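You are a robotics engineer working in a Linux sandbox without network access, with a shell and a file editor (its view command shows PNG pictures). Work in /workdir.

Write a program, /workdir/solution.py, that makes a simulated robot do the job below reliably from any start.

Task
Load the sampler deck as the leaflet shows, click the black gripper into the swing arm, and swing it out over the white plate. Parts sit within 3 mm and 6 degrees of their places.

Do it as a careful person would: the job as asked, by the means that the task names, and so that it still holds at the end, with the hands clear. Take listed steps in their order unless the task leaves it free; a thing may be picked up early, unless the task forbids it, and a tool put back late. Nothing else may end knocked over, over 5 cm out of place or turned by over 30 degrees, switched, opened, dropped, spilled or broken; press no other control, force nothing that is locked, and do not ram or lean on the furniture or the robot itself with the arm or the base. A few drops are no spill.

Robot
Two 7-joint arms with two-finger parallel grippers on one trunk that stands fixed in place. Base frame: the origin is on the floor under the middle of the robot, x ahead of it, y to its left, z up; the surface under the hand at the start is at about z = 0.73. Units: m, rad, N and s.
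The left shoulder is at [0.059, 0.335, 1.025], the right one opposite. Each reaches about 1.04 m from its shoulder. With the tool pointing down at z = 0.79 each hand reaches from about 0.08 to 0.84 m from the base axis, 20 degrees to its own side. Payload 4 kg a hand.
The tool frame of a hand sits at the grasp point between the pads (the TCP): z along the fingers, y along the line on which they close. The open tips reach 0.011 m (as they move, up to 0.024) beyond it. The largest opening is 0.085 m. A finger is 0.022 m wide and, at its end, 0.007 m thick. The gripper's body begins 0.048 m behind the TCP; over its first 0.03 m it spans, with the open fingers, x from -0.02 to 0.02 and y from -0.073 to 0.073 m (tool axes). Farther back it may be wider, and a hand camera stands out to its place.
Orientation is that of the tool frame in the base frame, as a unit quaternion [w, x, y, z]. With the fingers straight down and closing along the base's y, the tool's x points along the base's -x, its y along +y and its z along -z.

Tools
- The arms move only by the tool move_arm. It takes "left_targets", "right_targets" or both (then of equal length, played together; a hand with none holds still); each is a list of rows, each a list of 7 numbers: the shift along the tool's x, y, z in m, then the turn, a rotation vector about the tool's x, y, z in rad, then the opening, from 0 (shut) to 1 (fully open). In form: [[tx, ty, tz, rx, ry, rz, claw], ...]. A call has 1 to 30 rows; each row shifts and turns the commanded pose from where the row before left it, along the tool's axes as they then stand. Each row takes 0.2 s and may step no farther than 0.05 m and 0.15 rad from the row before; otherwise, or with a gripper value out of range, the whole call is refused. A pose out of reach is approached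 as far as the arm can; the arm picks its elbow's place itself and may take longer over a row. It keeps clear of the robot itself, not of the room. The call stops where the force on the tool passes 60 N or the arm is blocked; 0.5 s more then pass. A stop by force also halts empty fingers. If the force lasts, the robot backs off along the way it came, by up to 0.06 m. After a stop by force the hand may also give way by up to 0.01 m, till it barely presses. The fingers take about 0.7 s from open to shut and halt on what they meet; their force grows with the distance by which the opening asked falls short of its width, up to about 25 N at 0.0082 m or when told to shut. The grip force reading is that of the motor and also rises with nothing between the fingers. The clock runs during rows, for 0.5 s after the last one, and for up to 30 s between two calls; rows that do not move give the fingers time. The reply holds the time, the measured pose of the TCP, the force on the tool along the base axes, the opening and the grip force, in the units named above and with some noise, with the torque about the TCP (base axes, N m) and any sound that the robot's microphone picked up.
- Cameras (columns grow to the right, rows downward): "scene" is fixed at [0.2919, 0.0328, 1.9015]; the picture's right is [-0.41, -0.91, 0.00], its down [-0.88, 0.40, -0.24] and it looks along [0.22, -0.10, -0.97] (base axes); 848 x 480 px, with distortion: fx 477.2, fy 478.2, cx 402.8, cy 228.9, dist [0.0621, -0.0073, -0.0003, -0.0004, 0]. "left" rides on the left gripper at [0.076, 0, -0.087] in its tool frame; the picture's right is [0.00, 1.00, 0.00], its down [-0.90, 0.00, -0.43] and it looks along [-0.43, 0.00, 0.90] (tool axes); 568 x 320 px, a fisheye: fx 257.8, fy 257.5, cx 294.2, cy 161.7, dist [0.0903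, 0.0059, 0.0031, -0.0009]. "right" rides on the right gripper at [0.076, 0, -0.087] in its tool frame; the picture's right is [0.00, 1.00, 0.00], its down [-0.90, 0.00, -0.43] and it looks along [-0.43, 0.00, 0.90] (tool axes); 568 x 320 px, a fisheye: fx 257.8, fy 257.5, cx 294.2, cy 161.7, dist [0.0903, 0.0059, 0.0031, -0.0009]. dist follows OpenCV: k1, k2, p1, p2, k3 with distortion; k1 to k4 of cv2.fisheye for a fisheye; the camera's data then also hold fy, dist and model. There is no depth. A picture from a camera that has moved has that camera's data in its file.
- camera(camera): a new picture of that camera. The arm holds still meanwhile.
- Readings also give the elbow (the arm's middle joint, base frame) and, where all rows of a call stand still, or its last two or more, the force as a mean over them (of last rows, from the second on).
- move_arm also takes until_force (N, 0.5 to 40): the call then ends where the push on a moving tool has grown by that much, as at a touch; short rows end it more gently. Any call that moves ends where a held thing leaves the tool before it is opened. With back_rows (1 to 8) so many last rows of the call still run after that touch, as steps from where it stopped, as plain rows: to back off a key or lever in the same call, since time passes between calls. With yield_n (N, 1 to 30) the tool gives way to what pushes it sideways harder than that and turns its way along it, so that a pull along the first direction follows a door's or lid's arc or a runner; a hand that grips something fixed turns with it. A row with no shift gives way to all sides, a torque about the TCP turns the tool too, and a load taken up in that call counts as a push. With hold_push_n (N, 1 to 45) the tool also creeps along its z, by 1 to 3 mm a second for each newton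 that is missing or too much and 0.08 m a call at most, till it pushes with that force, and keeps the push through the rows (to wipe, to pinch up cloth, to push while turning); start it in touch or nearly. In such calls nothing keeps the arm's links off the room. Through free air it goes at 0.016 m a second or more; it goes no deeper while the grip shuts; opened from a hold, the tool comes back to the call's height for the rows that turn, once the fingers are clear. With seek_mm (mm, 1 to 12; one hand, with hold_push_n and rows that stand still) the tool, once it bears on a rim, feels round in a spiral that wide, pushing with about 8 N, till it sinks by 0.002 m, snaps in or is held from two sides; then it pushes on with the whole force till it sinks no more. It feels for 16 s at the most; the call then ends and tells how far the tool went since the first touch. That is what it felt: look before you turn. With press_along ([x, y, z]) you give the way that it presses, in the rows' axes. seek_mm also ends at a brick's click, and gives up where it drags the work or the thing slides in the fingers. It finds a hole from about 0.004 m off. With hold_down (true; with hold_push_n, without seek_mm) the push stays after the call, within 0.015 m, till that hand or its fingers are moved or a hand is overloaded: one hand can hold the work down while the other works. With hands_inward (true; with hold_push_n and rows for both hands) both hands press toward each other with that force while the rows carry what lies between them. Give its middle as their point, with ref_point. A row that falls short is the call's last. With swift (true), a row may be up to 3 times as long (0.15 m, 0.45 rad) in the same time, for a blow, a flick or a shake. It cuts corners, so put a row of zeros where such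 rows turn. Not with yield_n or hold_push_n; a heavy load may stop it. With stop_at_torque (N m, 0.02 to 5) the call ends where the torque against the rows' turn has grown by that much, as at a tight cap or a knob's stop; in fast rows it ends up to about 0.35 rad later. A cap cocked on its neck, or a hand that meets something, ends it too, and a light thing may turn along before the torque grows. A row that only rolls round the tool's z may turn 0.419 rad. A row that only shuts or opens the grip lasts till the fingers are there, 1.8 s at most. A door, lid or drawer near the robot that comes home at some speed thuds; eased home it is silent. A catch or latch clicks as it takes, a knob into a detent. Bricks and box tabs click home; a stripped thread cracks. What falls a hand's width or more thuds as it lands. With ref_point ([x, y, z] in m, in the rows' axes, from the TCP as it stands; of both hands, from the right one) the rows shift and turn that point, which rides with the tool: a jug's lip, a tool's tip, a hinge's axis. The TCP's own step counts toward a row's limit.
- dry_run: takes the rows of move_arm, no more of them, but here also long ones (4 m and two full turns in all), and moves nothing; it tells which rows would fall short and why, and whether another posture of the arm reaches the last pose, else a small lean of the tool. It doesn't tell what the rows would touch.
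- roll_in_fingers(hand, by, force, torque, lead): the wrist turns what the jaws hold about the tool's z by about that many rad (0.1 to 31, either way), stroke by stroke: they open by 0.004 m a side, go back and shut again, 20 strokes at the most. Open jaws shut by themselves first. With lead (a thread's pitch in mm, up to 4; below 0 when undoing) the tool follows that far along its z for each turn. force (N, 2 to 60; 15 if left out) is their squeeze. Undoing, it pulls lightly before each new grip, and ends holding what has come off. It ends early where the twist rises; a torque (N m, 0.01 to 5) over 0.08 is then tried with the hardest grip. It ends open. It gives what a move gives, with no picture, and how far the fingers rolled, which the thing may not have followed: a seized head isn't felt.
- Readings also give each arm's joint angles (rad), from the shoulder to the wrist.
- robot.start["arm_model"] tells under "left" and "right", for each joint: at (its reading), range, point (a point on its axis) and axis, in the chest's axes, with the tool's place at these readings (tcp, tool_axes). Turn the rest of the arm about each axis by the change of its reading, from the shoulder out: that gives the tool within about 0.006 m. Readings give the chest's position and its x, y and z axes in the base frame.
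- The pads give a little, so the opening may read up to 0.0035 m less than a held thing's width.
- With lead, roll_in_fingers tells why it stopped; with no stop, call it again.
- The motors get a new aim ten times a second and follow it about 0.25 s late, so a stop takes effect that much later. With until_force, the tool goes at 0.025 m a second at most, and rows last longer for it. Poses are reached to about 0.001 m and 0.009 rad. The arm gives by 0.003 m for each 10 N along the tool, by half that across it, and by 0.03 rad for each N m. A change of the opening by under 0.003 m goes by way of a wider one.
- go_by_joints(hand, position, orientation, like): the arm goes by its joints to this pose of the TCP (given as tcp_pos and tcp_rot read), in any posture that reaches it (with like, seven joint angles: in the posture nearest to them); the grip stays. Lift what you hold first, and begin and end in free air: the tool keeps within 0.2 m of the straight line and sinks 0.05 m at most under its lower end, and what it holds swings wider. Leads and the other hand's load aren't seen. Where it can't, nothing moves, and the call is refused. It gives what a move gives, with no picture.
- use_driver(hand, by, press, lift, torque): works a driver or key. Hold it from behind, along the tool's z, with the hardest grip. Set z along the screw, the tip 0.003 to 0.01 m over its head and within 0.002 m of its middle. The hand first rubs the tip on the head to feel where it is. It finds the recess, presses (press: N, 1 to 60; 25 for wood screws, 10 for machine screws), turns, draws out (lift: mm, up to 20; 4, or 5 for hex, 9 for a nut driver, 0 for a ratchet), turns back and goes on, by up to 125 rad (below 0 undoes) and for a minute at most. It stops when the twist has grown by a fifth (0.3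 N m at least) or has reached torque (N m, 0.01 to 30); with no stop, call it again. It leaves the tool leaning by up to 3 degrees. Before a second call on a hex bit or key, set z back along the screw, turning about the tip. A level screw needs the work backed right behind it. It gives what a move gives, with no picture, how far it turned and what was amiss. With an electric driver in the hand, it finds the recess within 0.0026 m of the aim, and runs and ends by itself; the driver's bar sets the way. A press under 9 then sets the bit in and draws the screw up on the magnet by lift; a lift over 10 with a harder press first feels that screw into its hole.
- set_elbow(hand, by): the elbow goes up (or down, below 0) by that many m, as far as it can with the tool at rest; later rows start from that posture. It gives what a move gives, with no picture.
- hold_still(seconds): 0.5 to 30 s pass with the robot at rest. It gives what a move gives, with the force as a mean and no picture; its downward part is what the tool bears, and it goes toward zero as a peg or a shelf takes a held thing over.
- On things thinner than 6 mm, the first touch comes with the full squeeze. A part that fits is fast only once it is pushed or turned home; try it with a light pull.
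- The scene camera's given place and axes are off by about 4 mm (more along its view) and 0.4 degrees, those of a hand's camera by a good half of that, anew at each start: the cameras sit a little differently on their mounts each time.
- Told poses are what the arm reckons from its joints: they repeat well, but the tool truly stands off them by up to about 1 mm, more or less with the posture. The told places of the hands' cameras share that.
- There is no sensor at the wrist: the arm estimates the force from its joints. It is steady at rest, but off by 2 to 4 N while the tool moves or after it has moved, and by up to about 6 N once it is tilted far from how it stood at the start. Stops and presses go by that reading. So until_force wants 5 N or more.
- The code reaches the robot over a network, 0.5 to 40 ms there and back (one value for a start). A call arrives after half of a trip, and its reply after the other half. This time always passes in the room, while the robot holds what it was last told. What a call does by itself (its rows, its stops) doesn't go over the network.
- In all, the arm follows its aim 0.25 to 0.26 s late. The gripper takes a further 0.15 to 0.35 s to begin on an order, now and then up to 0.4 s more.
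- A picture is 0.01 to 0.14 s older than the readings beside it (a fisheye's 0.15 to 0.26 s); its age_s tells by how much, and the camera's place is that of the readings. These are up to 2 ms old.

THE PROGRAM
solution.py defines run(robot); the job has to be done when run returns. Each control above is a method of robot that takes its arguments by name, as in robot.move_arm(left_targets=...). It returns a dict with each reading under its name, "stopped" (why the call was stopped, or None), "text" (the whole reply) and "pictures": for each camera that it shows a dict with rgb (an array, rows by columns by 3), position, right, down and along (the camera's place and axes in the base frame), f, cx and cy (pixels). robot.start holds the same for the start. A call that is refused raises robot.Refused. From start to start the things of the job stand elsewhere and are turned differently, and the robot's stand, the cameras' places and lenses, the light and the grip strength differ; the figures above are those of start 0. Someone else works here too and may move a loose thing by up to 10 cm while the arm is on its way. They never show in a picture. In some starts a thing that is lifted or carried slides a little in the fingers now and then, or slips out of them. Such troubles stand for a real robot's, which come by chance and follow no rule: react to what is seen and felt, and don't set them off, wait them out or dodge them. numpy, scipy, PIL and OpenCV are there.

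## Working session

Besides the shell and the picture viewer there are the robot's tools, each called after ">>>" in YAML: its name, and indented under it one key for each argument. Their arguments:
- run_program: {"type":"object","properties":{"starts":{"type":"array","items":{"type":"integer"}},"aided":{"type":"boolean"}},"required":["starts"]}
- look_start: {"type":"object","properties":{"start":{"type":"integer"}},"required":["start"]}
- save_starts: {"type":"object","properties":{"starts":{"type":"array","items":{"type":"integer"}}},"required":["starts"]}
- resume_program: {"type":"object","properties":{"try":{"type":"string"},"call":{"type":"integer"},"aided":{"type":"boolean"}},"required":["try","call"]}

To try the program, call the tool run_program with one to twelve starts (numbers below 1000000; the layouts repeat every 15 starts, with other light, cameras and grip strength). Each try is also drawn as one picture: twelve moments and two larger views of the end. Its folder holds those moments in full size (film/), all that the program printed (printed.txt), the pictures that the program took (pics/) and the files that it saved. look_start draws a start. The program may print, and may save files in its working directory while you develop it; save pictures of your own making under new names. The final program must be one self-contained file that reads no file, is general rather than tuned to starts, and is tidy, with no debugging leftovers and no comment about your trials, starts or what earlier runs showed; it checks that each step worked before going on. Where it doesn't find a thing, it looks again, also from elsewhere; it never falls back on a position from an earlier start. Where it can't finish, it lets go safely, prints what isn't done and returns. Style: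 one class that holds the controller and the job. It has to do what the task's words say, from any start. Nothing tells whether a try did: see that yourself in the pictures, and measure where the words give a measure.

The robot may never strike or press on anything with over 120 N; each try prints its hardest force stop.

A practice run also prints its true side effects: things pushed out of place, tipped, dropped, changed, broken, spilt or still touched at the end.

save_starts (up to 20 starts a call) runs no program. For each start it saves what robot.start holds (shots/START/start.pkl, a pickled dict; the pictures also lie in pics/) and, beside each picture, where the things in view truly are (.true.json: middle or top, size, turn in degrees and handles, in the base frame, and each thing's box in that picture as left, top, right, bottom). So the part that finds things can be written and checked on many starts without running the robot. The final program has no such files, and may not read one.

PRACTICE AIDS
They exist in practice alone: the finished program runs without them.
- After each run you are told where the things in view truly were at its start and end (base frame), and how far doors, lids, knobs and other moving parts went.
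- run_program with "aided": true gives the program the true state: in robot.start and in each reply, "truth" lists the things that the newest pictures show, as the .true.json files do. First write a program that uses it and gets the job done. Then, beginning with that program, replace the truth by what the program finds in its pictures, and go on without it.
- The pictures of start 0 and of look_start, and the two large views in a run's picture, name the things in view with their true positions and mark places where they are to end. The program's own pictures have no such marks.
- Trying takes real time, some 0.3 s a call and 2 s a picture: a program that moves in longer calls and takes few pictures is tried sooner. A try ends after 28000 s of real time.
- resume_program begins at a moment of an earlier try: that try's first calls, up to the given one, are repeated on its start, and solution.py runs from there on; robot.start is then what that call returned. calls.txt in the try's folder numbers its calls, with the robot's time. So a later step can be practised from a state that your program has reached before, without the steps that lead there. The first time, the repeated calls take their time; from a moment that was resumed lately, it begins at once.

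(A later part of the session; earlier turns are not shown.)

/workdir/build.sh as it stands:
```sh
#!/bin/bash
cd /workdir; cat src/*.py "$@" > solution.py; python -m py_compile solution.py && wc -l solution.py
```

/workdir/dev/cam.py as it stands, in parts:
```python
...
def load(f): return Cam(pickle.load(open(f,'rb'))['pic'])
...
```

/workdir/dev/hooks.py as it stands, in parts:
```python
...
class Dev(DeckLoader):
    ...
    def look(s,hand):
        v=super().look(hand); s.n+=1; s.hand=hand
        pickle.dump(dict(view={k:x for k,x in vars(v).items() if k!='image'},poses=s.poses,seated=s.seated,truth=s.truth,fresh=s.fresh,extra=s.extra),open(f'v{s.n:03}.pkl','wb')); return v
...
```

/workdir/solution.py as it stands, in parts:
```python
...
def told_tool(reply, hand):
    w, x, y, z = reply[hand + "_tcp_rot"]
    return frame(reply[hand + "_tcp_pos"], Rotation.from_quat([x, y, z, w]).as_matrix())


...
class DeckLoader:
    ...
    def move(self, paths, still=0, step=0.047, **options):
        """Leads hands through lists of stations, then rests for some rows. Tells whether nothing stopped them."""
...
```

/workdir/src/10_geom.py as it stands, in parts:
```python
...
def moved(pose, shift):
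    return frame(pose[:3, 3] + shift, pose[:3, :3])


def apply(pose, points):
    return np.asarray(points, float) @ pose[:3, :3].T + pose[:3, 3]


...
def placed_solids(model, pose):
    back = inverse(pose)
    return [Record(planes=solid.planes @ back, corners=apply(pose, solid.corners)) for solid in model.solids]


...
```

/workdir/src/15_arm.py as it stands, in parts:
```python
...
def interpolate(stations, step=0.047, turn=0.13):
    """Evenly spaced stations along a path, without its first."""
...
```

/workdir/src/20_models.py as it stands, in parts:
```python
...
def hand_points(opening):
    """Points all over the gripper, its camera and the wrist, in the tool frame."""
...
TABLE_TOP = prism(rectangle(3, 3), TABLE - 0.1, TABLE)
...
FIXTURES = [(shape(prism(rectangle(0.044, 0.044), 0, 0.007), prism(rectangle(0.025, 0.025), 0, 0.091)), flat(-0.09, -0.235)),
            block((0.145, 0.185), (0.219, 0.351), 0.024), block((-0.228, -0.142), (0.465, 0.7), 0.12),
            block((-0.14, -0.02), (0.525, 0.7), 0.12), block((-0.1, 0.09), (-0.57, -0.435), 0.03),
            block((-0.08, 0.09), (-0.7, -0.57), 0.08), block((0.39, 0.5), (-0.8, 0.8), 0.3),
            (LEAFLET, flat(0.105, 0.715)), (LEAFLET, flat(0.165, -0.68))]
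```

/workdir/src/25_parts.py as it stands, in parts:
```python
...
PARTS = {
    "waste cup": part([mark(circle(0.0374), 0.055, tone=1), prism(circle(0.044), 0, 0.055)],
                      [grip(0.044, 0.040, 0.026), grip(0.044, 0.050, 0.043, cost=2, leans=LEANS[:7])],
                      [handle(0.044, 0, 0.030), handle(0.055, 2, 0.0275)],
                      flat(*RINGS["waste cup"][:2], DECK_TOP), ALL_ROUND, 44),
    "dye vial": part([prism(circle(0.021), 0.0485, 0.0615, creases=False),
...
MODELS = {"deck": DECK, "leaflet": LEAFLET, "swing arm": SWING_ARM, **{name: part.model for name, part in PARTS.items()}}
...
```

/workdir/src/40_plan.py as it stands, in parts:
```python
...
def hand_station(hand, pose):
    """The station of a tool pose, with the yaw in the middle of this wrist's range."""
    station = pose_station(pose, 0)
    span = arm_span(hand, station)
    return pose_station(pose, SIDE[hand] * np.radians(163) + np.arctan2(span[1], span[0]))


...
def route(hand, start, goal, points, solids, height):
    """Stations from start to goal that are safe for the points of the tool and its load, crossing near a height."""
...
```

```bash
cd /workdir && cat src/40_plan.py; cat dev/hooks.py; cat dev/dg.py; cat dev/sub.py
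```

```text
# ---------------------------------------------------------------- planning

def hold_pose(grip, lean):
    """The tool's pose in a part's frame; a lean above 0 raises the camera's side."""
    to_tips = (grip.depth - 0.012 * abs(np.sin(lean))) / np.cos(lean)
    return grip.aim @ frame(rotation=(0, lean + np.pi, 0)) @ frame((0, 0, to_tips - tip_reach(grip.width)))


def toppled_grips(part, pose):
    """Grips for a part that doesn't stand upright, by those of its handles that lie about level."""
    ground = apply(pose, part.model.corners)[:, 2].min()
    grips = []
    for place in part.handles:
        point, across = apply(pose, place.point), pose[:3, :3] @ place.axis
        room = point[2] - ground - 0.002 - abs(across[2]) * (place.width / 2 + 0.012)
        if abs(across[2]) < 0.65 and room > 0.003:
            grips += [Record(width=place.width, aim=inverse(pose) @ frame(point, level_axes(side * across)), depth=depth,
                             cost=(0.016 - depth) * 60, leans=np.radians((*LEANS, -LEANS[-1])))
                      for side in (1, -1) for depth in {min(room, 0.016), min(room, 0.009)}]
    return grips


def hand_station(hand, pose):
    """The station of a tool pose, with the yaw in the middle of this wrist's range."""
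    station = pose_station(pose, 0)
    span = arm_span(hand, station)
    return pose_station(pose, SIDE[hand] * np.radians(163) + np.arctan2(span[1], span[0]))


def backed(pose, distance=STANDOFF):
    return pose @ frame((0, 0, -distance))


def crowding(poses, opening, solids):
    """A cost for how near the hand comes to things at some poses; endless if it touches."""
    points = hand_points(round(opening, 3))
    nearest = gaps(np.concatenate([apply(pose, points) for pose in poses]), solids, 0.018)
    return np.inf if nearest.min() < 0.0015 else (((0.018 - nearest) / 0.014) ** 3).sum()


def reach_cost(hand, poses):
    worst = 0.0
    for pose in poses:
        worst = max(worst, strain(hand, hand_station(hand, pose)))
        if worst > 1:
            return np.inf
    return worst ** 2


def best_end(part, poses, hold, width, solids, hands):
    """For each of the hands that can, the best way to take or leave a part at one of the poses."""
    best = {hand: Record(cost=np.inf) for hand in hands}
    for pose in poses if hands else ():
        for turn in part.turns if abs(pose[2, 2]) > 0.9 or not part.round else [0]:
            tool = pose @ flat(0, 0, 0, turn) @ hold
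            if tool[2, 2] > -0.35:
                continue
            raised = moved(tool, (0, 0, part.depth + HOVER))
            costs = {hand: reach_cost(hand, [tool, raised, backed(tool)]) for hand in hands}
            if not any(costs[hand] < best[hand].cost for hand in hands):
                continue
            sweep, own = [tool, backed(tool, STANDOFF / 2), backed(tool)], placed_solids(part.model, pose)
            tight, opening = min((crowding(sweep + [raised], opening, solids) + crowding(sweep, opening, own), opening)
                                 for opening in width + np.array([0.016, 0.009, 0.006]))
            for hand in hands:
                if costs[hand] + tight < best[hand].cost:
                    best[hand] = Record(cost=costs[hand] + tight, pose=pose, turn=flat(0, 0, 0, turn), opening=opening)
    return {hand: end for hand, end in best.items() if end.cost < np.inf}


def best_transfer(part, start, goals, solids, handicap):
    """The best way for one hand to bring a part from its pose to one of the goals, if there is any."""
    options = [(grip.cost + 2 * lean ** 2 + 0.3 * max(-lean, 0), grip, lean)
               for grip in (part.grips if stands(start) else toppled_grips(part, start)) for lean in grip.leans]
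    best = Record(cost=np.inf, hand=None, final=False)
    for extra, grip, lean in sorted(options, key=lambda option: option[0]):
        hold = hold_pose(grip, lean)
        if extra + 0.6 > best.cost:
            break
        if all((goal @ flat(0, 0, 0, turn) @ hold)[2, 2] > -0.35 for goal in goals[:1] for turn in part.turns):
            continue
        takes = best_end(part, [start], hold, grip.width, solids, SIDE)
        for hand, leave in best_end(part, goals, hold, grip.width, solids, takes).items():
            cost = takes[hand].cost + leave.cost + extra + handicap[hand]
            if cost < best.cost:
                best = Record(hand=hand, grip=grip, hold=hold, take=takes[hand], leave=leave, cost=cost, final=False)
    return best


def free_spots(part, deck, solids, rest=np.eye(4), yaws=(0, 45, -45)):
    """Poses for a part on open parts of the table, where both hands or one can work at ease; the best come first."""
    def room(pose, limit):
        return gaps(apply(pose, part.points[::2]) + (0, 0, 0.005), solids, limit).min()

    spots = [deck @ flat(x, y) for x in np.arange(-0.26, 0.11, 0.03) for y in np.arange(-0.39, 0.40, 0.03)]
    rated = [(room(spot @ rest, 0.07), spot) for spot in spots]
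    chosen = []
    for gap, spot in sorted(rated, key=lambda pair: np.hypot(pair[1][0, 3] - 0.5, pair[1][1, 3] / 2) - 5 * pair[0]):
        if gap > 0.015 and all(np.linalg.norm((spot - other)[:3, 3]) > 0.1 for other in chosen):
            chosen.append(spot)
    yaws = [0] if part.round and stands(rest) else np.radians(yaws)
    poses = [spot @ flat(0, 0, 0, yaw) @ rest for spot in chosen[:5] for yaw in yaws]
    return [pose for pose in poses if room(pose, 0.02) > 0.01]


def plan_transfer(part, start, goal, deck, solids, handicap):
    """A transfer straight to the goal or, where that is awkward, to a free spot from which it goes better."""
    room = solids + [TABLE_TOP]
    best = best_transfer(part, start, [goal], room, handicap)
    best.final = True
    for spot in free_spots(part, deck, solids) if best.cost > AWKWARD else ():
        if not best.final and np.linalg.norm((spot - best.leave.pose)[:3, 3]) > 0.01:
            break
        first = best_transfer(part, start, [spot], room, handicap)
        if first.cost + 1 < best.cost:
            first.cost += 1 + max(best_transfer(part, spot, [goal], room, handicap).cost - 4, 0)
            best = min(best, first, key=lambda plan: plan.cost)
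    return best


def way_up(part, pose):
    """The shortest series of ways to rest that leads from a toppled part's pose to upright, one grip for each turn."""
    def one_grip(a, b):
        """Tells whether the hand can come from one direction that is steep enough in both poses."""
        ups = np.array([a[2, :3], b[2, :3]])
        pairs = [ups - np.outer(ups @ place.axis, place.axis) for place in part.handles]
        return any((pair @ unit(unit(pair).sum(0))).min() > 0.55 for pair in pairs)

    upright, *rests = resting_ways(part)
    own = max(rests, key=lambda rest: max((rest @ flat(0, 0, 0, turn))[2, :3] @ pose[2, :3] for turn in part.turns))
    ways = [[own, *between, upright] for count in range(3) for between in permutations(rests, count)]
    return min((way for way in ways if all(map(one_grip, way, way[1:]))), default=[],
               key=lambda way: (len(way), max(-a[2, :3] @ b[2, :3] for a, b in zip(way, way[1:]))))


def plan_raising(part, start, deck, solids, handicap):
    """A transfer that turns a toppled part toward upright or, failing that, lays it where that can be done."""
    room, way = solids + [TABLE_TOP], way_up(part, start)
    spots = [free_spots(part, deck, solids, rest, range(0, 360, 45)) for rest in way[:3]]
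    for index in (1, 0) if way else ():
        plan = best_transfer(part, start, spots[index], room, handicap)
        if plan.hand and stands(way[index]):
            return plan
        for pose in spots[index] if plan.hand else ():
            if best_transfer(part, pose, spots[index + 1][:16], room, handicap).hand:
                plan = best_transfer(part, start, [pose], room, handicap)
                if plan.hand:
                    return plan
    return Record(hand=None)


def plan_press(pose, solids, handicap):
    """The best hand and its tool's pose for pressing on the gripper, with the finger tips' lowest edge over its peg."""
    options = []
    for turn in np.arange(4) * np.pi / 2:
        for lean in np.radians(LEANS[:7]):
            hold = (flat(PEG[0], 0, PEG_ARM_TOP + 0.004, turn) @ frame(rotation=(0, lean + np.pi, 0))
                    @ frame((0.011 * np.sign(lean), 0, -tip_reach(0))))
            options += [Record(hand=hand, tool=pose @ hold, cost=end.cost + 4 * lean ** 2 + handicap[hand])
                        for hand, end in best_end(PARTS["black gripper"], [pose], hold, 0, solids, SIDE).items()]
    return min(options, key=lambda option: option.cost, default=None)


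def plan_swing(arm, angle, solids, carried, handicap):
    """The best hand and its tool's poses for turning the swing arm by its beam through an angle."""
    options = []
    for grip in BEAM_GRIPS:
        for lean in grip.leans:
            poses = [arm @ flat(0, 0, 0, turn) @ hold_pose(grip, lean) for turn in np.linspace(0, angle, 19)]
            ends = [backed(poses[0]), backed(poses[-1])]
            cost = crowding(poses[::3] + ends, BEAM_OPENING, solids) + crowding([poses[0], ends[0]], BEAM_OPENING, carried)
            for hand in SIDE:
                yaws = [hand_station(hand, pose)[3] for pose in (poses[0], poses[-1])]
                if abs(yaws[1] - yaws[0]) < np.pi:
                    options.append(Record(hand=hand, poses=poses,
                                          cost=cost + 2 * lean ** 2 + reach_cost(hand, poses) + handicap[hand]))
    return min(options, key=lambda option: option.cost)


def route(hand, start, goal, points, solids, height):
    """Stations from start to goal that are safe for the points of the tool and its load, crossing near a height."""
    known = {}

    def clearance(a, b):
        key = a.tobytes() + b.tobytes()
        if key not in known:
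            stations = [a, *interpolate([a, b], 0.012, 0.09)]
            reachable = max(strain(hand, station) for station in stations) <= max(1.1, strain(hand, start))
            swept = np.concatenate([apply(station_pose(station), points) for station in stations])
            gap = gaps(swept, solids, CLEARANCE).min() if reachable else -2
            known[key] = gap - (gap < 0.0005)
        return known[key]

    def way_out(station, aside, level):
        stations = [station] if aside is None else [station, within_reach(hand, shifted(station, (*aside, 0.008)))]
        return stations + [within_reach(hand, shifted(stations[-1], (0, 0, max(level - stations[-1][2], 0))))]

    def crossing(a, b):
        """Straight across, or in a bow where that would come too near the shoulder."""
        middle = (a + b) / 2
        return [a, b] if clearance(a, b) > -2 else [a, np.r_[max(middle[0], 0.47), middle[1:]], b]

    def slack(stations, wanted):
        """By how much a stretch keeps more distance than is wanted."""
        return min(map(clearance, stations, stations[1:])) - wanted + 0.002

    asides = [(size * np.cos(angle), size * np.sin(angle)) for size in (0.035, 0.08) for angle in np.arange(8) * np.pi / 4]
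    asides += [(-0.14, 0), (-0.22, 0)]
    pairs = [(None, None), *((a, None) for a in asides), *((None, a) for a in asides), ((-0.08, 0),) * 2, ((-0.2, 0),) * 2]
    levels = min(start[2], goal[2]) + np.arange(0, 0.22, 0.025)
    options = sorted(((abs(level - height) + sum(np.hypot(*aside) + 0.05 for aside in pair if aside), level, pair)
                      for level in levels for pair in pairs), key=lambda option: option[0])
    best, best_slack = None, -np.inf
    for _, level, pair in options:
        out, back = (way_out(end, aside, level) for end, aside in zip((start, goal), pair))
        margin = min(slack(end, clearance(end[0], end[0])) for end in (out, back))
        if margin > best_slack:
            across = crossing(out[-1], back[-1])
            margin = min(margin, slack(across, CLEARANCE))
            if margin > best_slack:
                best, best_slack = out[1:] + across[1:-1] + back[::-1], margin
        if best_slack >= 0:
            break
    return best if best_slack > -0.5 else None


import pickle, time, traceback
def _mm(x): return np.round(np.asarray(x)*1000,1).tolist()
def _diff(a,b,axes=None):
    R=np.eye(3) if axes is None else axes[:3,:3]; o=b[:3,3] if axes is None else axes[:3,3]; d=a@inverse(b)
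    return f"{_mm(R.T@(apply(d,o)-o))} {np.round(np.degrees(R.T@Rotation.from_matrix(d[:3,:3]).as_rotvec()),1).tolist()}"
_TN=lambda n:{'black gripper':'plate gripper'}.get(n,n.replace(' tube',' cryo tube'))
class Dev(DeckLoader):
    def __init__(s,robot):
        s.f=open('log.txt','w'); s.j=open('joints.txt','w'); s.n=0; s.hand='left'; s.truth={}; s.fresh={}; s.calls=0; s.extra=None
        class R:
            start=robot.start; Refused=robot.Refused
            def __getattr__(_,k):
                def call(**kw):
                    r=getattr(robot,k)(**kw); s.calls+=1
                    if r.get('truth') is not None and k=='camera':
                        s.fresh={t['name']:t for t in r['truth']}; s.truth.update(s.fresh)
                    if r.get('stopped') and 'as much as was asked' not in r['stopped']: s.say('    STOP',r['stopped'][:200])
                    if r.get('heard'): s.say('    HEARD',r['heard'])
                    odd=[x[:230] for x in r['text'].split('\n') if any(w in x.lower() for w in('sound','reach','sank','heard'))]
                    if odd and k!='dry_run': s.say('   ',k,odd)
                    if 'left_joint angles' in r: print(s.calls,k,*(x for h in SIDE for x in (r[h+'_tcp_pos'],r[h+'_joint angles'],r[h+'_elbow'])),file=s.j,flush=True)
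                    return r
                return call
        super().__init__(R())
    def say(s,*a): print(f"[{s.calls} {s.reply['time_s']:.0f}s]",*a,file=s.f,flush=True)
    def look(s,hand):
        v=super().look(hand); s.n+=1; s.hand=hand
        pickle.dump(dict(view={k:x for k,x in vars(v).items() if k!='image'},poses=s.poses,seated=s.seated,truth=s.truth,fresh=s.fresh,extra=s.extra),open(f'v{s.n:03}.pkl','wb')); return v
    def true(s,name,pose,axes=None):
        t=s.fresh.get(_TN(name))
        if not t: return ''
        c=PARTS[name].model.corners; c=apply(pose,(c.min(0)+c.max(0))/2); R=np.eye(3) if axes is None else axes[:3,:3]
        return f"TRUE-est {np.round((t['centre']-c)@R*1000).astype(int).tolist()} tilt {t['tilt']}"
    def log(s,kind,name,*a):
        h=s.hand; r=s.reply; F=f"F{r[h+'_wrist_force']} op{r[h+'_opening']} g{r[h+'_grip_force']}"
        if kind=='plan':
            p=a[0]; s.extra=(name,vars(p.grip),p.hold); s.say('=====',name,p.hand,'w',p.grip.width,'turn',round(np.degrees(heading(p.grip.aim))),'final' if p.final else 'RELAY','lean %.0f cost %.1f'%(np.degrees(np.arccos(np.clip(-p.hold[2,2],-1,1)))*np.sign(p.hold[2,0]),p.cost),_mm([p.take.opening,p.leave.opening]))
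        elif kind in('take','held','inspect'): s.say(kind,name[:9] if kind=='inspect' else '',f'v{s.n}',_diff(a[0].pose,*a[1:]),'agr %.2f m %.2f n%d'%(a[0].agreement,getattr(a[0],'merit',-1),a[0].count),s.true(name,a[0].pose,*a[2:]))
        elif kind=='astray': f=a[0]; s.say(kind,name,'m %.2f'%f.merit,_mm(f.pose[:3,3]),'up %.2f'%f.pose[2,2],s.true(name,f.pose))
        elif kind=='grip': s.say(kind,F)
        elif kind=='align': s.say(kind,_mm(a[0]),'reg',_diff(a[1]@a[2].tool,a[2].tool))
        elif kind=='seat': s.say(kind,_mm(a[0]),F)
        else: s.say(kind,name,*a)
def run(robot):
    d=Dev(robot)
    try: d.run()
    except Exception: print(traceback.format_exc()[-400:]); d.say(traceback.format_exc()[-900:])
"""digest of run logs: dg.py RUNPREFIX..."""
import sys,glob,re
for pre in sys.argv[1:]:
  for d in sorted(glob.glob(f'/workdir/runs/{pre}*')):
    try: L=open(d+'/log.txt').read().split('\n')
    except OSError: continue
    print('##',d.split('/')[-1]); cur=''; nh=0; out=[]; shown=None
    def show(l):
        global shown
        if shown!=cur: print('  ',cur[:110]); shown=cur
        print('     ',l[:170])
    for l in L:
        if '=====' in l: cur=l; nh=0; 
        m=re.search(r'cost ([\d.]+)',l)
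        if m and float(m.group(1))>5: show('COSTLY')
        if any(w in l for w in('SETBACK','STRAY','RELAY','STOP','astray','Traceback','Error','reach','File "')): show(l); continue
        if 'HEARD' in l and not ('snap' in l or 'click' in l): show(l); continue
        m=re.search(r'found ([\d.]+)',l)
        if m and float(m.group(1))<0.4: show(l); continue
        m=re.search(r'seat \[[-\d.]+, [-\d.]+, ([-\d.]+)',l)
        if m and abs(float(m.group(1)))>2.5: show(l); continue
        m=re.search(r'\] (take|held|inspect).*? v\d+ \[([-\d., ]+)\] \[([-\d., ]+)\] agr [\d.]+ m ([\d.]+)',l)
        if m:
            t=[abs(float(x)) for x in m.group(2).split(',')]; r=[abs(float(x)) for x in m.group(3).split(',')]
            tr=re.search(r'TRUE-est \[([-\d, ]+)\] tilt (\d+)',l)
            bad=tr and (max(abs(int(x)) for x in tr.group(1).split(','))>2 or int(tr.group(2))>3)
            if max(t)>2.6 or max(r)>2.5 or float(m.group(4))<(0.33 if m.group(1)!='held' else 0.27) or bad: show(l)
        if 'swing left' in l: print('  ',l[:60])
def sub(f,a,b):
    s=open(f).read(); assert s.count(a)==1,(f,a,s.count(a)); open(f,'w').write(s.replace(a,b))
def between(f,a,b,new):
    s=open(f).read(); i=s.index(a); j=s.index(b,i); open(f,'w').write(s[:i]+new+s[j:])
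```

```bash
cd /workdir && tail -n 25 runs/029_start63/log.txt | cut -c1-260; echo; sed -n '238,250p' runs/029_start63/joints.txt | cut -c1-260; sed -n '240,250p' runs/029_start63/calls.txt | cut -c1-300; ls runs/029_start63 | head -20
```

```text
[225 429s] held  v71 [0.0, -0.3, 0.1] [0.0, -0.0, -0.1] agr 0.69 m 0.65 n70 TRUE-est [1, -1, 0] tilt 0
[225 429s] align [-0.1, -0.7, 1.1, 5.1, 4.6, 8.1] reg [0.3, 0.6, 1.1] [-0.1, 0.2, -0.1]
[228 433s] seat [-0.1, -0.5, 1.3, -3.1, 3.3, -3.7] F[2.8, -3.0, 2.1] op0.008 g28.9
[231 438s] inspect plate cov v72 [0.6, -1.2, 0.9] [-0.2, 0.3, 0.4] agr 0.88 m 0.62 n87 TRUE-est [0, 0, -1] tilt 0
[237 448s] inspect waste cup v75 [-0.3, 0.6, 0.7] [0.7, -0.0, -0.0] agr 0.83 m 0.83 n150 TRUE-est [-1, 1, -1] tilt 0
[237 448s] inspect dye vial v75 [0.2, 0.5, 0.0] [0.7, -0.2, -0.0] agr 0.66 m 0.63 n138 TRUE-est [0, 0, 0] tilt 0
[237 448s] inspect tube bloc v75 [-0.1, -0.2, -0.6] [-0.4, 0.2, 0.0] agr 0.74 m 0.74 n296 TRUE-est [0, 0, 0] tilt 0
[237 448s] inspect blue trou v75 [0.2, 0.3, 0.5] [0.3, -0.4, -0.0] agr 0.69 m 0.69 n450 TRUE-est [0, 0, -1] tilt 0
[237 448s] inspect orange tr v75 [0.3, -0.6, 0.4] [-0.3, -0.3, 0.2] agr 0.71 m 0.70 n450 TRUE-est [0, 0, -1] tilt 0
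[237 448s] inspect tip rack v75 [0.3, 0.4, 0.1] [0.5, 0.5, 0.1] agr 0.66 m 0.66 n1203 TRUE-est [-1, 0, 0] tilt 0
[237 448s] inspect purple tu v75 [0.4, 0.3, -1.0] [-0.4, 0.0, 0.0] agr 0.78 m 0.78 n141 TRUE-est [0, 1, 0] tilt 0
[237 448s] inspect green tub v75 [0.3, 0.1, -0.6] [-0.0, -0.3, 0.0] agr 0.74 m 0.73 n138 TRUE-est [-1, 0, -1] tilt 0
[237 448s] inspect yellow tu v75 [0.6, 0.3, -0.1] [0.4, 0.6, 0.0] agr 0.66 m 0.66 n141 TRUE-est [0, 0, -1] tilt 0
[237 448s] inspect red tube v75 [0.0, -0.1, -0.3] [-0.3, -0.0, -0.0] agr 0.81 m 0.81 n146 TRUE-est [-1, 0, -1] tilt 0
[237 448s] inspect assay pla v75 [-0.0, -0.6, -0.1] [-0.3, 0.1, -0.0] agr 0.73 m 0.73 n1113 TRUE-est [0, 0, 0] tilt 0
[237 448s] inspect plate cov v75 [0.1, -0.9, -0.8] [-0.7, 0.7, -0.1] agr 0.69 m 0.49 n358 TRUE-est [0, 0, 1] tilt 0
[237 448s] ===== black gripper right w 0.034 turn 0 final lean -0 cost 0.9 [50.0, 50.0]
[239 454s] take  v76 [0.2, -0.2, 0.0] [0.0, 0.0, 0.0] agr 0.69 m 0.69 n173 TRUE-est [0, 1, 0] tilt 0
[242 461s] grip F[-0.3, -2.0, 1.0] op0.034 g29.3
[243 461s] held  v77 [-1.0, 0.5, 0.5] [0.2, -0.3, 0.1] agr 0.64 m 0.64 n131 TRUE-est [1, 0, 0] tilt 0
[245 462s]     STOP stopped in row 30 (right hand): the held thing left the tool; the commanded pose is now the measured one
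[245 471s] note black gripper SETBACK the way was barred
[253 488s] astray black gripper m 0.25 [608.1, -78.9, 742.0] up 1.00 TRUE-est [140, -629, -32] tilt 90
[272 511s] astray black gripper m 0.24 [539.3, -73.6, 742.0] up 1.00 TRUE-est [192, -619, -32] tilt 90
[292 558s] astray black gripper m 0.25 [557.8, 116.2, 730.0] up 1.00 TRUE-est [189, -794, -20] tilt 90

240 455.3 s move_arm
241 458.1 s move_arm
242 460.6 s move_arm
243 460.6 s camera
244 461.6 s move_arm
245 471.0 s move_arm
246 473.6 s move_arm
247 475.7 s move_arm
248 481.2 s move_arm
249 481.3 s camera
250 484.4 s move_arm
calls.txt
film
film.png
joints.txt
log.txt
pics
printed.txt
solution.py
v001.pkl
v002.pkl
v003.pkl
v004.pkl
v005.pkl
v006.pkl
v007.pkl
v008.pkl
v009.pkl
v010.pkl
v011.pkl
v012.pkl
```

```bash
cd /workdir && grep -E '^(238|24[0-9]) ' runs/029_start63/joints.txt | cut -c1-300; cat runs/029_start63/printed.txt | tail -n 20 | cut -c1-400
```

```text
238 move_arm [0.4073, 0.559, 1.0007] [-0.049, 0.344, 0.731, 1.67, -0.237, 1.222, 0.827] [0.205, 0.3439, 1.4189] [0.4313, -0.0384, 0.8907] [0.255, 0.641, -0.651, 1.639, 0.442, 1.012, 0.319] [0.302, -0.2739, 1.3639]
240 move_arm [0.4073, 0.559, 1.0007] [-0.049, 0.344, 0.731, 1.67, -0.237, 1.222, 0.827] [0.205, 0.3439, 1.4189] [0.4304, -0.0384, 0.8761] [0.262, 0.66, -0.639, 1.662, 0.459, 0.974, 0.312] [0.308, -0.27, 1.36]
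241 move_arm [0.4073, 0.559, 1.0007] [-0.049, 0.344, 0.731, 1.67, -0.237, 1.222, 0.827] [0.205, 0.3439, 1.4189] [0.4315, -0.0391, 0.8214] [0.297, 0.74, -0.579, 1.716, 0.52, 0.841, 0.265] [0.331, -0.2539, 1.3381]
242 move_arm [0.4073, 0.5589, 1.0007] [-0.049, 0.344, 0.731, 1.67, -0.237, 1.222, 0.827] [0.205, 0.3439, 1.4189] [0.4319, -0.039, 0.8219] [0.297, 0.74, -0.579, 1.716, 0.518, 0.843, 0.26] [0.331, -0.2539, 1.3381]
244 move_arm [0.4073, 0.5589, 1.0007] [-0.049, 0.344, 0.731, 1.67, -0.237, 1.222, 0.827] [0.2059, 0.344, 1.419] [0.4321, -0.0388, 0.841] [0.271, 0.717, -0.623, 1.696, 0.517, 0.895, 0.26] [0.326, -0.2631, 1.3439]
245 move_arm [0.4073, 0.559, 1.0006] [-0.051, 0.344, 0.73, 1.67, -0.237, 1.222, 0.827] [0.2059, 0.344, 1.419] [0.7045, -0.2859, 0.8999] [0.086, 0.939, 0.047, 0.836, -0.033, 1.372, -1.62] [0.3989, -0.3072, 1.2731]
246 move_arm [0.4073, 0.559, 1.0007] [-0.051, 0.344, 0.73, 1.67, -0.237, 1.222, 0.827] [0.2049, 0.344, 1.419] [0.7045, -0.2859, 0.8999] [0.086, 0.939, 0.047, 0.836, -0.033, 1.372, -1.62] [0.3989, -0.3072, 1.2731]
247 move_arm [0.4073, 0.5589, 1.0007] [-0.051, 0.344, 0.73, 1.67, -0.237, 1.222, 0.827] [0.2049, 0.344, 1.419] [0.705, -0.2859, 0.9696] [0.084, 0.915, 0.054, 0.663, -0.038, 1.571, -1.62] [0.3931, -0.307, 1.2809]
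248 move_arm [0.4073, 0.559, 1.0007] [-0.051, 0.344, 0.73, 1.67, -0.237, 1.222, 0.827] [0.2049, 0.344, 1.419] [0.6953, -0.2375, 0.9156] [-0.075, 0.826, -0.492, 1.134, 0.442, 1.101, 0.719] [0.366, -0.3592, 1.3129]
Stopped: the black gripper was lost. Not done: black gripper, swinging the arm out.
```

View /workdir/runs/029_start63/film.png

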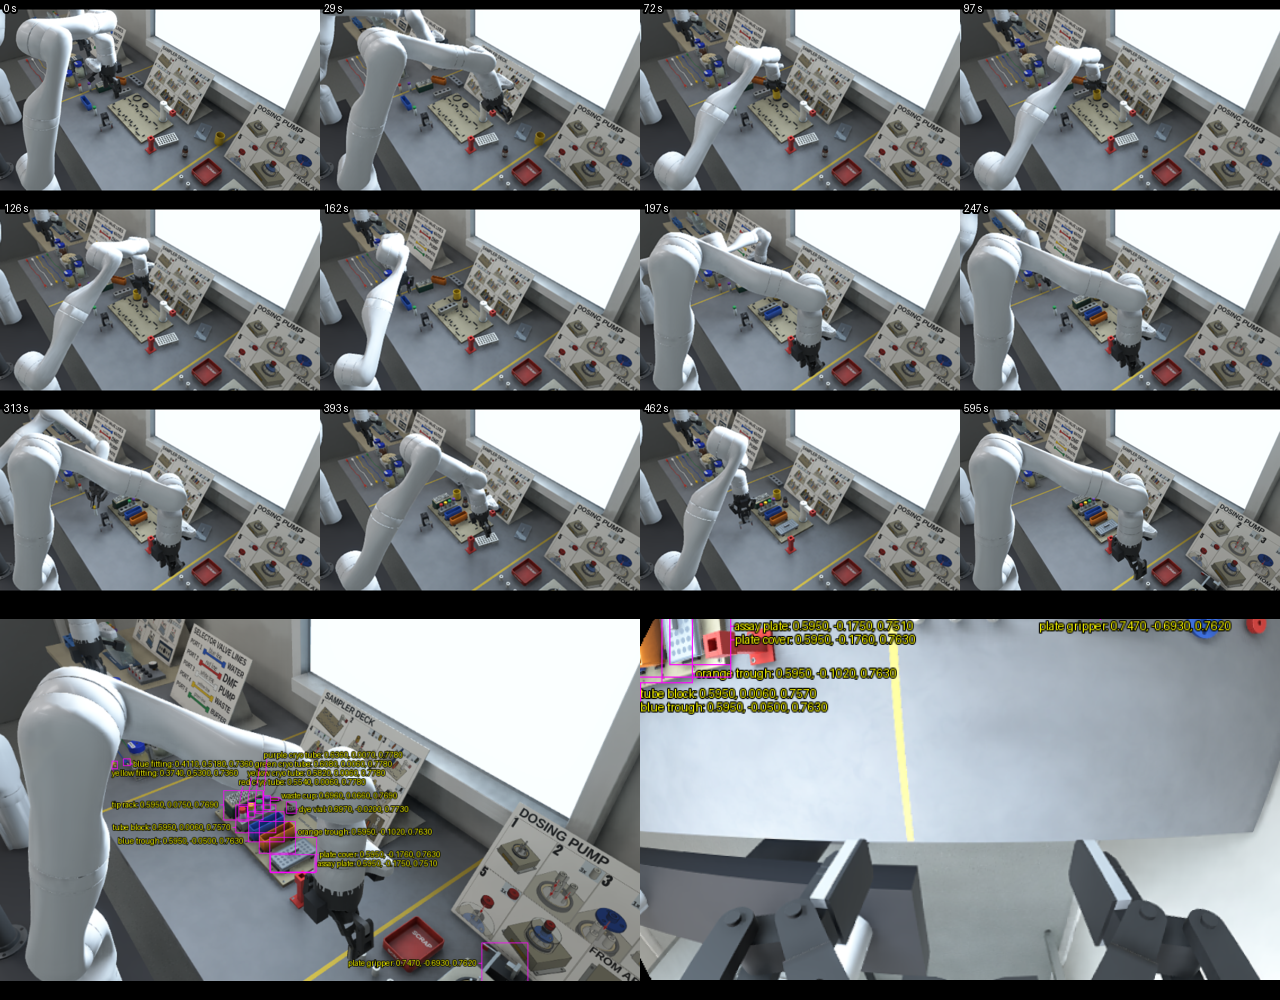

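```bash
cd /workdir && cat dev/lib.py | head -60; cat dev/res.py; ls runs/029_start63/film runs/029_start63/pics | head -30; cat dev/pv.py
```

```text
import sys,pickle,glob,json,os,time
exec(''.join(open(f).read() for f in sorted(glob.glob('/workdir/src/*.py'))))
np.set_printoptions(precision=4,suppress=True,linewidth=160)
def tool_of(r,h):
    q=r[h+'_tcp_rot']; return frame(r[h+'_tcp_pos'],Rotation.from_quat([*q[1:],q[0]]).as_matrix())
def loadv(f):
    d=pickle.load(open(f,'rb')); r=d['r']; p=d['pic']
    n=os.path.basename(f); h=d.get('hand') or ('left' if n[0] in 'th' else 'right')
    tool=make_view(p).told@inverse(frame([.0758,0,-.0865],[-0.3485,-0.3485,1.5428]))
    v=make_view(p,h,tool,d.get('opening',OPEN)); v.truth={t['name']:t for t in d.get('truth') or []}; v.name=os.path.basename(f)[:-4]
    return v
def save(f,im): cv2.imwrite(f,np.ascontiguousarray(im[:,:,::-1]))
def overlay(v,items,sc=4,box=None,reach=2,size=None,mask=False):
    ms=[m for m in (match_edges(v,s,T,reach) for s,T in items) if m]
    uv=np.concatenate([m.target-m.offset[:,None]*m.across for m in ms]) if ms else np.array([[284,160.]])
    if size:
        c=(uv.min(0)+uv.max(0))/2; sc=min(size/(np.ptp(uv,axis=0).max()+16),10); o=c-size/sc/2; wh=(size,size)
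    else: o=np.zeros(2); wh=(int(v.rgb.shape[1]*sc),int(v.rgb.shape[0]*sc))
    rgb=v.rgb.copy()
    if mask: rgb[~v.clear,0]=200
    im=cv2.warpAffine(rgb,np.float32([[sc,0,-o[0]*sc],[0,sc,-o[1]*sc]]),wh,flags=cv2.INTER_CUBIC)
    for m in ms:
        p=m.target-m.offset[:,None]*m.across
        for a,w,of in zip(p,m.weight,m.offset):
            cv2.circle(im,tuple(((a-o)*sc*16).astype(int)),18,(0,255,0) if w>.3 and abs(of)<.8 else (255,0,255),-1,cv2.LINE_AA,4)
    cv2.putText(im,getattr(v,'name',''),(3,14),0,.5,(255,255,0),1)
    return im
def tile(ims,cols):
    ims=list(ims)
    while len(ims)%cols: ims.append(ims[0]*0)
    return np.vstack([np.hstack(ims[i:i+cols]) for i in range(0,len(ims),cols)])
def rectify(v,T,w,h,res):
    u=(np.arange(int(round(w/res)))+.5)*res-w/2; t=h/2-(np.arange(int(round(h/res)))+.5)*res
    P=apply(T,np.stack([*np.meshgrid(u,t),np.zeros((len(t),len(u)))],-1)); uv=project(v,P).astype(np.float32)
    return cv2.remap(v.rgb,uv[...,0],uv[...,1],cv2.INTER_CUBIC)
def grid(im,res,step=0.01):
    im=im.copy(); h,w=im.shape[:2]; ov=im.copy()
    for i in range(-80,81):
        c=(255,0,255) if i%5==0 else (0,255,255)
        x=int(round(w/2+i*step/res-.5)); y=int(round(h/2+i*step/res-.5))
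        cv2.line(ov,(x,0),(x,h),c,1); cv2.line(ov,(0,y),(w,y),c,1)
    return cv2.addWeighted(im,0.7,ov,0.3,0)
MOUNTS=pickle.load(open('/workdir/dev/mounts.pkl','rb'))
def cal(f,s):
    v=loadv(f); m=MOUNTS[s][1][v.hand]; v.pose=v.told@frame(m[:3],m[3:]); return v
def loadset(s):
    d=pickle.load(open(f'/workdir/set/{s}.pkl','rb')); V=[]
    for i,(p,h,tool,op) in enumerate(d['rec']):
        v=make_view(p,h,tool,op); v.pose=v.told@d['mount'][h]; v.name=f'{s}/{i}'; V.append(v)
    return Record(views=V,truth=d['truth'],deck=d['deck'],mount=d['mount'],s=s)
def mosaic(V,T,w,h,res):
    u=(np.arange(int(round(w/res)))+.5)*res-w/2; t=h/2-(np.arange(int(round(h/res)))+.5)*res
    P=apply(T,np.stack([*np.meshgrid(u,t),np.zeros((len(t),len(u)))],-1)); best=np.zeros(P.shape[:2]); im=np.zeros(P.shape,np.uint8)
    for v in V:
        uv=project(v,P); q=unit(v.pose[:3,3]-P)[...,2]*in_sight(v,uv); m=q>best; best[m]=q[m]; im[m]=lookup(v.rgb,uv)[m]
    return im
TN=lambda n:{'black gripper':'plate gripper'}.get(n,n.replace(' tube',' cryo tube'))
def tpose(n,T):
    t=T[TN(n)]; a=np.radians(t['yaw'])
    if n=='black gripper': return flat(*t['centre'][:2],TABLE,a)@flat(-.0155,0)

import pickle as _pk
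def run(robot):
    d=Dev(robot); s=_pk.load(open(PKL,'rb'))
    d.poses=s['poses']; d.seated=s['seated']
    for h in SIDE:
        d.station[h]=hand_station(h,told_tool(robot.start,h)); d.opening[h]=robot.start[h+'_opening']
    import glob
    for f in sorted(glob.glob(PKL[:-7]+'*.pkl'))[20:]:
        v=_pk.load(open(f,'rb'))['view']; d.mount[v['hand']]=inverse(v['told'])@v['pose']; d.white[v['hand']]=v['white']
    d.find_all=lambda:None
    inst=d.install
    d.install=lambda n: None if n in d.seated else inst(n)
    try: d.run()
    except Exception: print(traceback.format_exc()[-400:]); d.say(traceback.format_exc()[-900:])
runs/029_start63/film:
00_0s.png
01_29s.png
02_72s.png
03_97s.png
04_126s.png
05_162s.png
06_197s.png
07_247s.png
08_313s.png
09_393s.png
10_462s.png
11_595s.png

runs/029_start63/pics:
000_left.json
000_left.png
000_right.json
000_right.png
000_scene.json
000_scene.png
004_left.json
004_left.png
005_right.json
005_right.png
008_left.json
008_left.png
009_right.json
009_right.png
011_left.json
import sys; exec(open('/workdir/dev/lib.py').read())
run=sys.argv[1]; ims=[]
for n in sys.argv[2:]:
    v=runview(run,int(n)); im=v.rgb.copy(); cv2.putText(im,n,(3,14),0,.5,(255,255,0),1); ims.append(im)
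save('/workdir/v/a.png',tile(ims,min(len(ims),2 if len(ims)<=4 else 3)))
```

```bash
cd /workdir && cat > dev/t26.py <<'E'
exec(open('/workdir/dev/lib.py').read())
run='029_start63'
d=pickle.load(open(f'/workdir/runs/{run}/v077.pkl','rb')); poses=d['poses']; name,grip,hold=d['extra']
tool=d['view']['tool']; hand='right'
start=hand_station(hand,moved(tool,(0,0,0.019)))
goal=poses['swing arm']@PARTS[name].place
print('deck',poses['deck'][:3,3],'goal',goal[:3,3])
hover=hand_station(hand,moved(goal@hold,(0,0,0.028)))
things=[(m,poses['deck']@p) for m,p in FIXTURES]+[(MODELS[n],p) for n,p in poses.items() if n!=name]
solids=[s for t in things for s in placed_solids(*t)]
pts=hand_points(0.034)[::2]; o=PARTS[name].points; pts=np.r_[pts,apply(inverse(hold),np.r_[o,o-(0,0,.008)])]
path=route(hand,start,hover,pts,solids+[TABLE_TOP],0)
print(start); [print(p) for p in path]
tr=interpolate([start,*path]); print(len(tr))
E
python3 dev/t26.py; python3 dev/pv.py 029_start63 77 78 79 80
```

```text
deck [ 0.6249 -0.06    0.73  ] goal [ 0.7042 -0.2851  0.779 ]
[ 0.4319 -0.039   0.8409 -1.7734  0.0015  0.0013]
[ 0.4319 -0.039   0.9909 -1.7734  0.0015  0.0013]
[ 0.7042 -0.2851  0.9909 -4.7135  0.      0.    ]
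[ 0.7042 -0.2851  0.8984 -4.7135  0.      0.    ]
29
```

View /workdir/v/a.png

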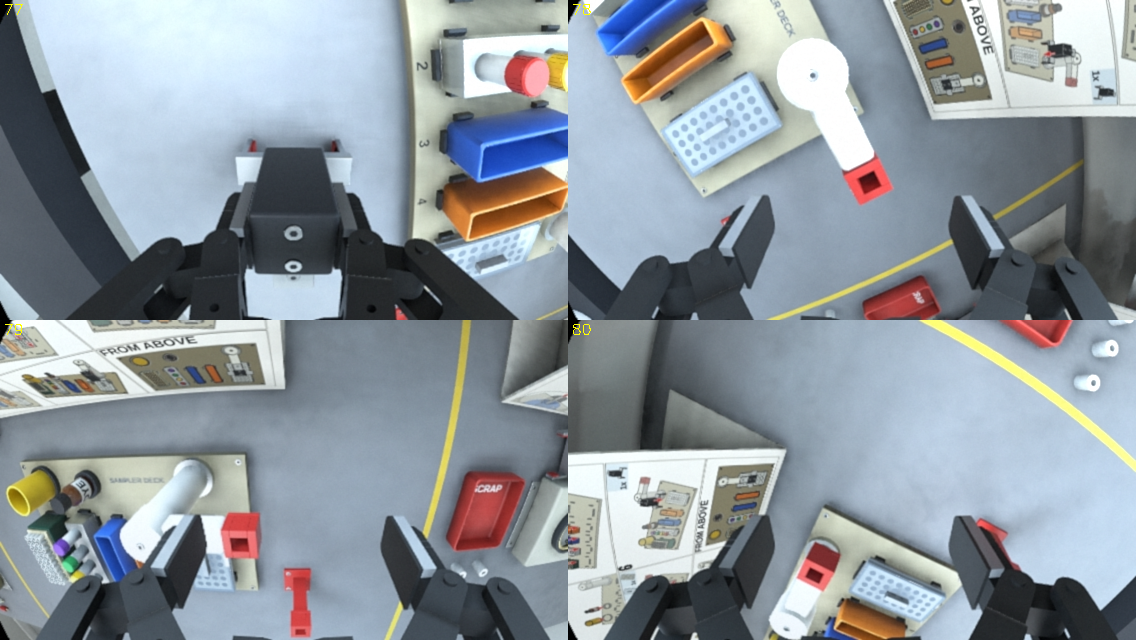

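```bash
cd /workdir && cp solution.py /tmp/solution_029.py && cat > /tmp/r.py <<'E'

import pickle as _pk
PKL='/workdir/runs/029_start63/v077.pkl'
def run(robot):
    d=Dev(robot); s=_pk.load(open(PKL,'rb'))
    d.poses=s['poses']; d.seated=s['seated']; h='right'
    d.station[h]=hand_station(h,told_tool(robot.start,h)); d.opening[h]=0
    a=d.station[h].copy(); b=a.copy(); b[2]=0.9909; c=np.array([0.7042,-0.2851,0.9909,-4.7135,0,0])
    print(d.move({h:[b,c]},0), d.reply['time_s'], d.reply['right_opening'], d.reply['right_tcp_pos'])
    for i in range(3):
        d.look(h); print(d.fresh.get('plate gripper'))
        print(d.move({h:[]},3), d.reply['time_s'], d.reply['right_opening'])
E
./build.sh dev/hooks.py /tmp/r.py
```

```text
1741 solution.py
```

>>> resume_program:
  try: "029_start63"
  call: 244
  aided: true

```text
start 63: the program ran to its end; ended at 471 s after 7 calls; force stops 0; side effects: none; picture: runs/030_start63/film.png
truly, at the start (base frame, m): tip rack middle [0.593, 0.283, 0.757], turned 85.0 degrees; tube block middle [0.65, 0.162, 0.745], turned 85.0 degrees; blue trough middle [0.429, 0.201, 0.751], turned 178.0 degrees; orange trough middle [0.699, 0.284, 0.751], turned -148.0 degrees; assay plate middle [0.632, -0.296, 0.739], turned -106.0 degrees; plate cover middle [0.822, -0.362, 0.741], turned -64.0 degrees; dye vial middle [0.645, -0.416, 0.761], turned -13.0 degrees; waste cup middle [0.836, -0.457, 0.757], turned 95.0 degrees; red cryo tube middle [0.457, 0.34, 0.762], turned 52.0 degrees; yellow cryo tube middle [0.93, 0.173, 0.762], turned -180.0 degrees; green cryo tube middle [0.435, 0.094, 0.762], turned 50.0 degrees; purple cryo tube middle [0.51, 0.319, 0.762], turned 100.0 degrees; plate gripper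 middle [0.428, -0.053, 0.782], turned -101.0 degrees; swing arm middle [0.705, -0.2, 0.849], turned to 0.0 degrees (shut 0.0, open 90.0); green fitting middle [0.448, 0.53, 0.736], turned 0.0 degrees; blue fitting middle [0.411, 0.518, 0.736], turned 0.0 degrees
truly, at the end (base frame, m): tip rack middle [0.595, 0.075, 0.769], turned 90.0 degrees; tube block middle [0.595, 0.006, 0.757], turned 90.0 degrees; blue trough middle [0.595, -0.05, 0.763], turned 90.0 degrees; orange trough middle [0.595, -0.102, 0.763], turned 90.0 degrees; assay plate middle [0.595, -0.175, 0.751], turned -90.0 degrees; plate cover middle [0.595, -0.176, 0.763], turned -90.0 degrees; dye vial middle [0.697, -0.02, 0.773], turned 2.0 degrees; waste cup middle [0.696, 0.066, 0.769], turned 151.0 degrees; red cryo tube middle [0.554, 0.006, 0.778], turned 168.0 degrees; yellow cryo tube middle [0.582, 0.006, 0.778], turned 106.0 degrees; green cryo tube middle [0.608, 0.006, 0.778], turned 110.0 degrees; purple cryo tube middle [0.636, 0.007, 0.778], turned 40.0 degrees; plate gripper middle [0.608, -0.3, 0.762], turned 132.0 degrees; swing arm middle [0.705, -0.2, 0.849], turned to 0.0 degrees (shut 0.0, open 90.0); blue fitting middle [0.411, 0.518, 0.736], turned 0.0 degrees; yellow fitting middle [0.374, 0.53, 0.736], turned 0.0 degrees
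truly, parts that move: swing arm turns from 0 (shut) to 90 (open) degrees: 0 at the start, 0 to 0 on the way, 0 at the end
True 467.5 0.014 [0.7049, -0.2847, 0.9903]
{'name': 'plate gripper', 'centre': [0.627, -0.331, 0.775], 'size': [0.064, 0.07, 0.104], 'yaw': -31.0, 'tilt': 103, 'foot_top_z': [0.731, 0.82]}
False 468.5 0.0
{'name': 'plate gripper', 'centre': [0.608, -0.3, 0.762], 'size': [0.064, 0.07, 0.104], 'yaw': 132.0, 'tilt': 90, 'foot_top_z': [0.73, 0.794]}
True 469.9 0.0
{'name': 'plate gripper', 'centre': [0.608, -0.3, 0.762], 'size': [0.064, 0.07, 0.104], 'yaw': 132.0, 'tilt': 90, 'foot_top_z': [0.73, 0.794]}
True 471.2 0.0
```

```bash
cd /workdir && cp /tmp/solution_029.py solution.py && for d in runs/01[4-9]* runs/02[0-9]*; do [ -f $d/log.txt ] || continue; awk -v d=$(basename $d) '/=====/{cur=$4" "$5; } /left the tool|slipped out|not seen in the fingers/{print d, cur, substr($0,1,60); p=2; next} p&&/astray/{print "      ", substr($0,1,120); p=0}' $d/log.txt; done; ls runs | wc -l; ls runs | tr '\n' ' '
```

```text
014_start3 tube block [63 116s]     move_arm ['stopped in row 4 (left hand): the h
015_start1 assay plate [197 359s] note assay plate SETBACK it slipped out of the fi
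       [205 374s] astray assay plate m 0.83 [667.0, -289.8, 730.0] up 1.00 TRUE-est [0, 0, 0] tilt 0
018_start48 tip rack [110 203s]     STOP stopped in row 8 (left hand): the held t
       [118 219s] astray tip rack m 0.63 [588.7, 229.8, 730.0] up 1.00 TRUE-est [0, 0, 0] tilt 0
018_start48 yellow tube [176 332s] note yellow tube SETBACK it is not seen in the fi
026_start49 plate cover [298 586s]     STOP stopped in row 9 (right hand): the held 
       [306 603s] astray plate cover m 0.52 [614.2, -234.0, 730.0] up 1.00 TRUE-est [1, 0, 0] tilt 0
026_start51 tube block [63 126s]     STOP stopped in row 8 (left hand): the held th
       [71 140s] astray tube block m 0.75 [412.0, 230.9, 730.0] up 1.00 TRUE-est [1, -1, 0] tilt 0
026_start54 waste cup [44 84s]     STOP stopped in row 18 (right hand): the held t
       [53 111s] astray waste cup m 0.16 [728.6, 125.3, 785.0] up -1.00 TRUE-est [-11, -7, -6] tilt 90
028_start54 red tube [194 488s]     STOP stopped in row 16 (right hand): the held
       [203 511s] astray red tube m 0.58 [275.5, 252.7, 739.0] up 0.00 TRUE-est [2, 0, 0] tilt 89
029_start49 tube block [64 131s]     STOP stopped in row 7 (left hand): the held th
       [72 148s] astray tube block m 0.65 [430.4, 62.1, 730.0] up 1.00 TRUE-est [1, 0, 0] tilt 0
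029_start49 plate cover [213 409s] note plate cover SETBACK it slipped out of the fi
       [221 422s] astray plate cover m 0.36 [671.1, -256.4, 730.0] up 1.00 TRUE-est [1, -1, 0] tilt 0
029_start63 black gripper [245 462s]     STOP stopped in row 30 (right hand): the held
       [253 488s] astray black gripper m 0.25 [608.1, -78.9, 742.0] up 1.00 TRUE-est [140, -629, -32] tilt 90
029_start64 tip rack [125 223s]     STOP stopped in row 11 (left hand): the held 
       [133 239s] astray tip rack m 0.77 [602.0, 344.5, 730.0] up 1.00 TRUE-est [1, 0, 0] tilt 0
029_start65 tube block [64 136s]     STOP stopped in row 4 (left hand): the held th
       [72 152s] astray tube block m 0.70 [555.7, 382.4, 730.0] up 1.00 TRUE-est [0, 3, 0] tilt 0
029_start69 black gripper [225 435s]     STOP stopped in row 3 (right hand): the held 
       [233 452s] astray black gripper m 0.21 [573.4, -37.2, 742.0] up 1.00 TRUE-est [163, -313, -34] tilt 106
102
002_start1 003_start0 004_start0 005_start0 006_start0 006_start10 007_start1 007_start2 007_start3 007_start4 007_start5 007_start6 007_start7 008_start10 008_start11 008_start12 008_start13 008_start14 008_start8 008_start9 009_start0 010_start0 010_start1 010_start2 010_start3 010_start4 010_start5 010_start6 010_start7 011_start23 011_start24 011_start25 011_start26 011_start27 011_start28 011_start29 012_start0 012_start1 013_start0 013_start1 013_start2 013_start3 014_start0 014_start1 014_start2 014_start3 015_start1 015_start4 016_start5 016_start6 016_start7 016_start8 017_start39 017_start40 017_start41 017_start42 017_start43 017_start44 018_start40 018_start41 018_start45 018_start46 018_start47 018_start48 019_start48 020_start48 021_start40 021_start41 021_start45 021_start46 021_start47 021_start48 022_start47 023_start47 024_start47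 025_start47 026_start49 026_start50 026_start51 026_start52 026_start53 026_start54 026_start55 026_start56 026_start57 026_start58 026_start59 026_start60 028_start54 029_start11 029_start49 029_start61 029_start62 029_start63 029_start64 029_start65 029_start66 029_start67 029_start68 029_start69 029_start70 030_start63 
```

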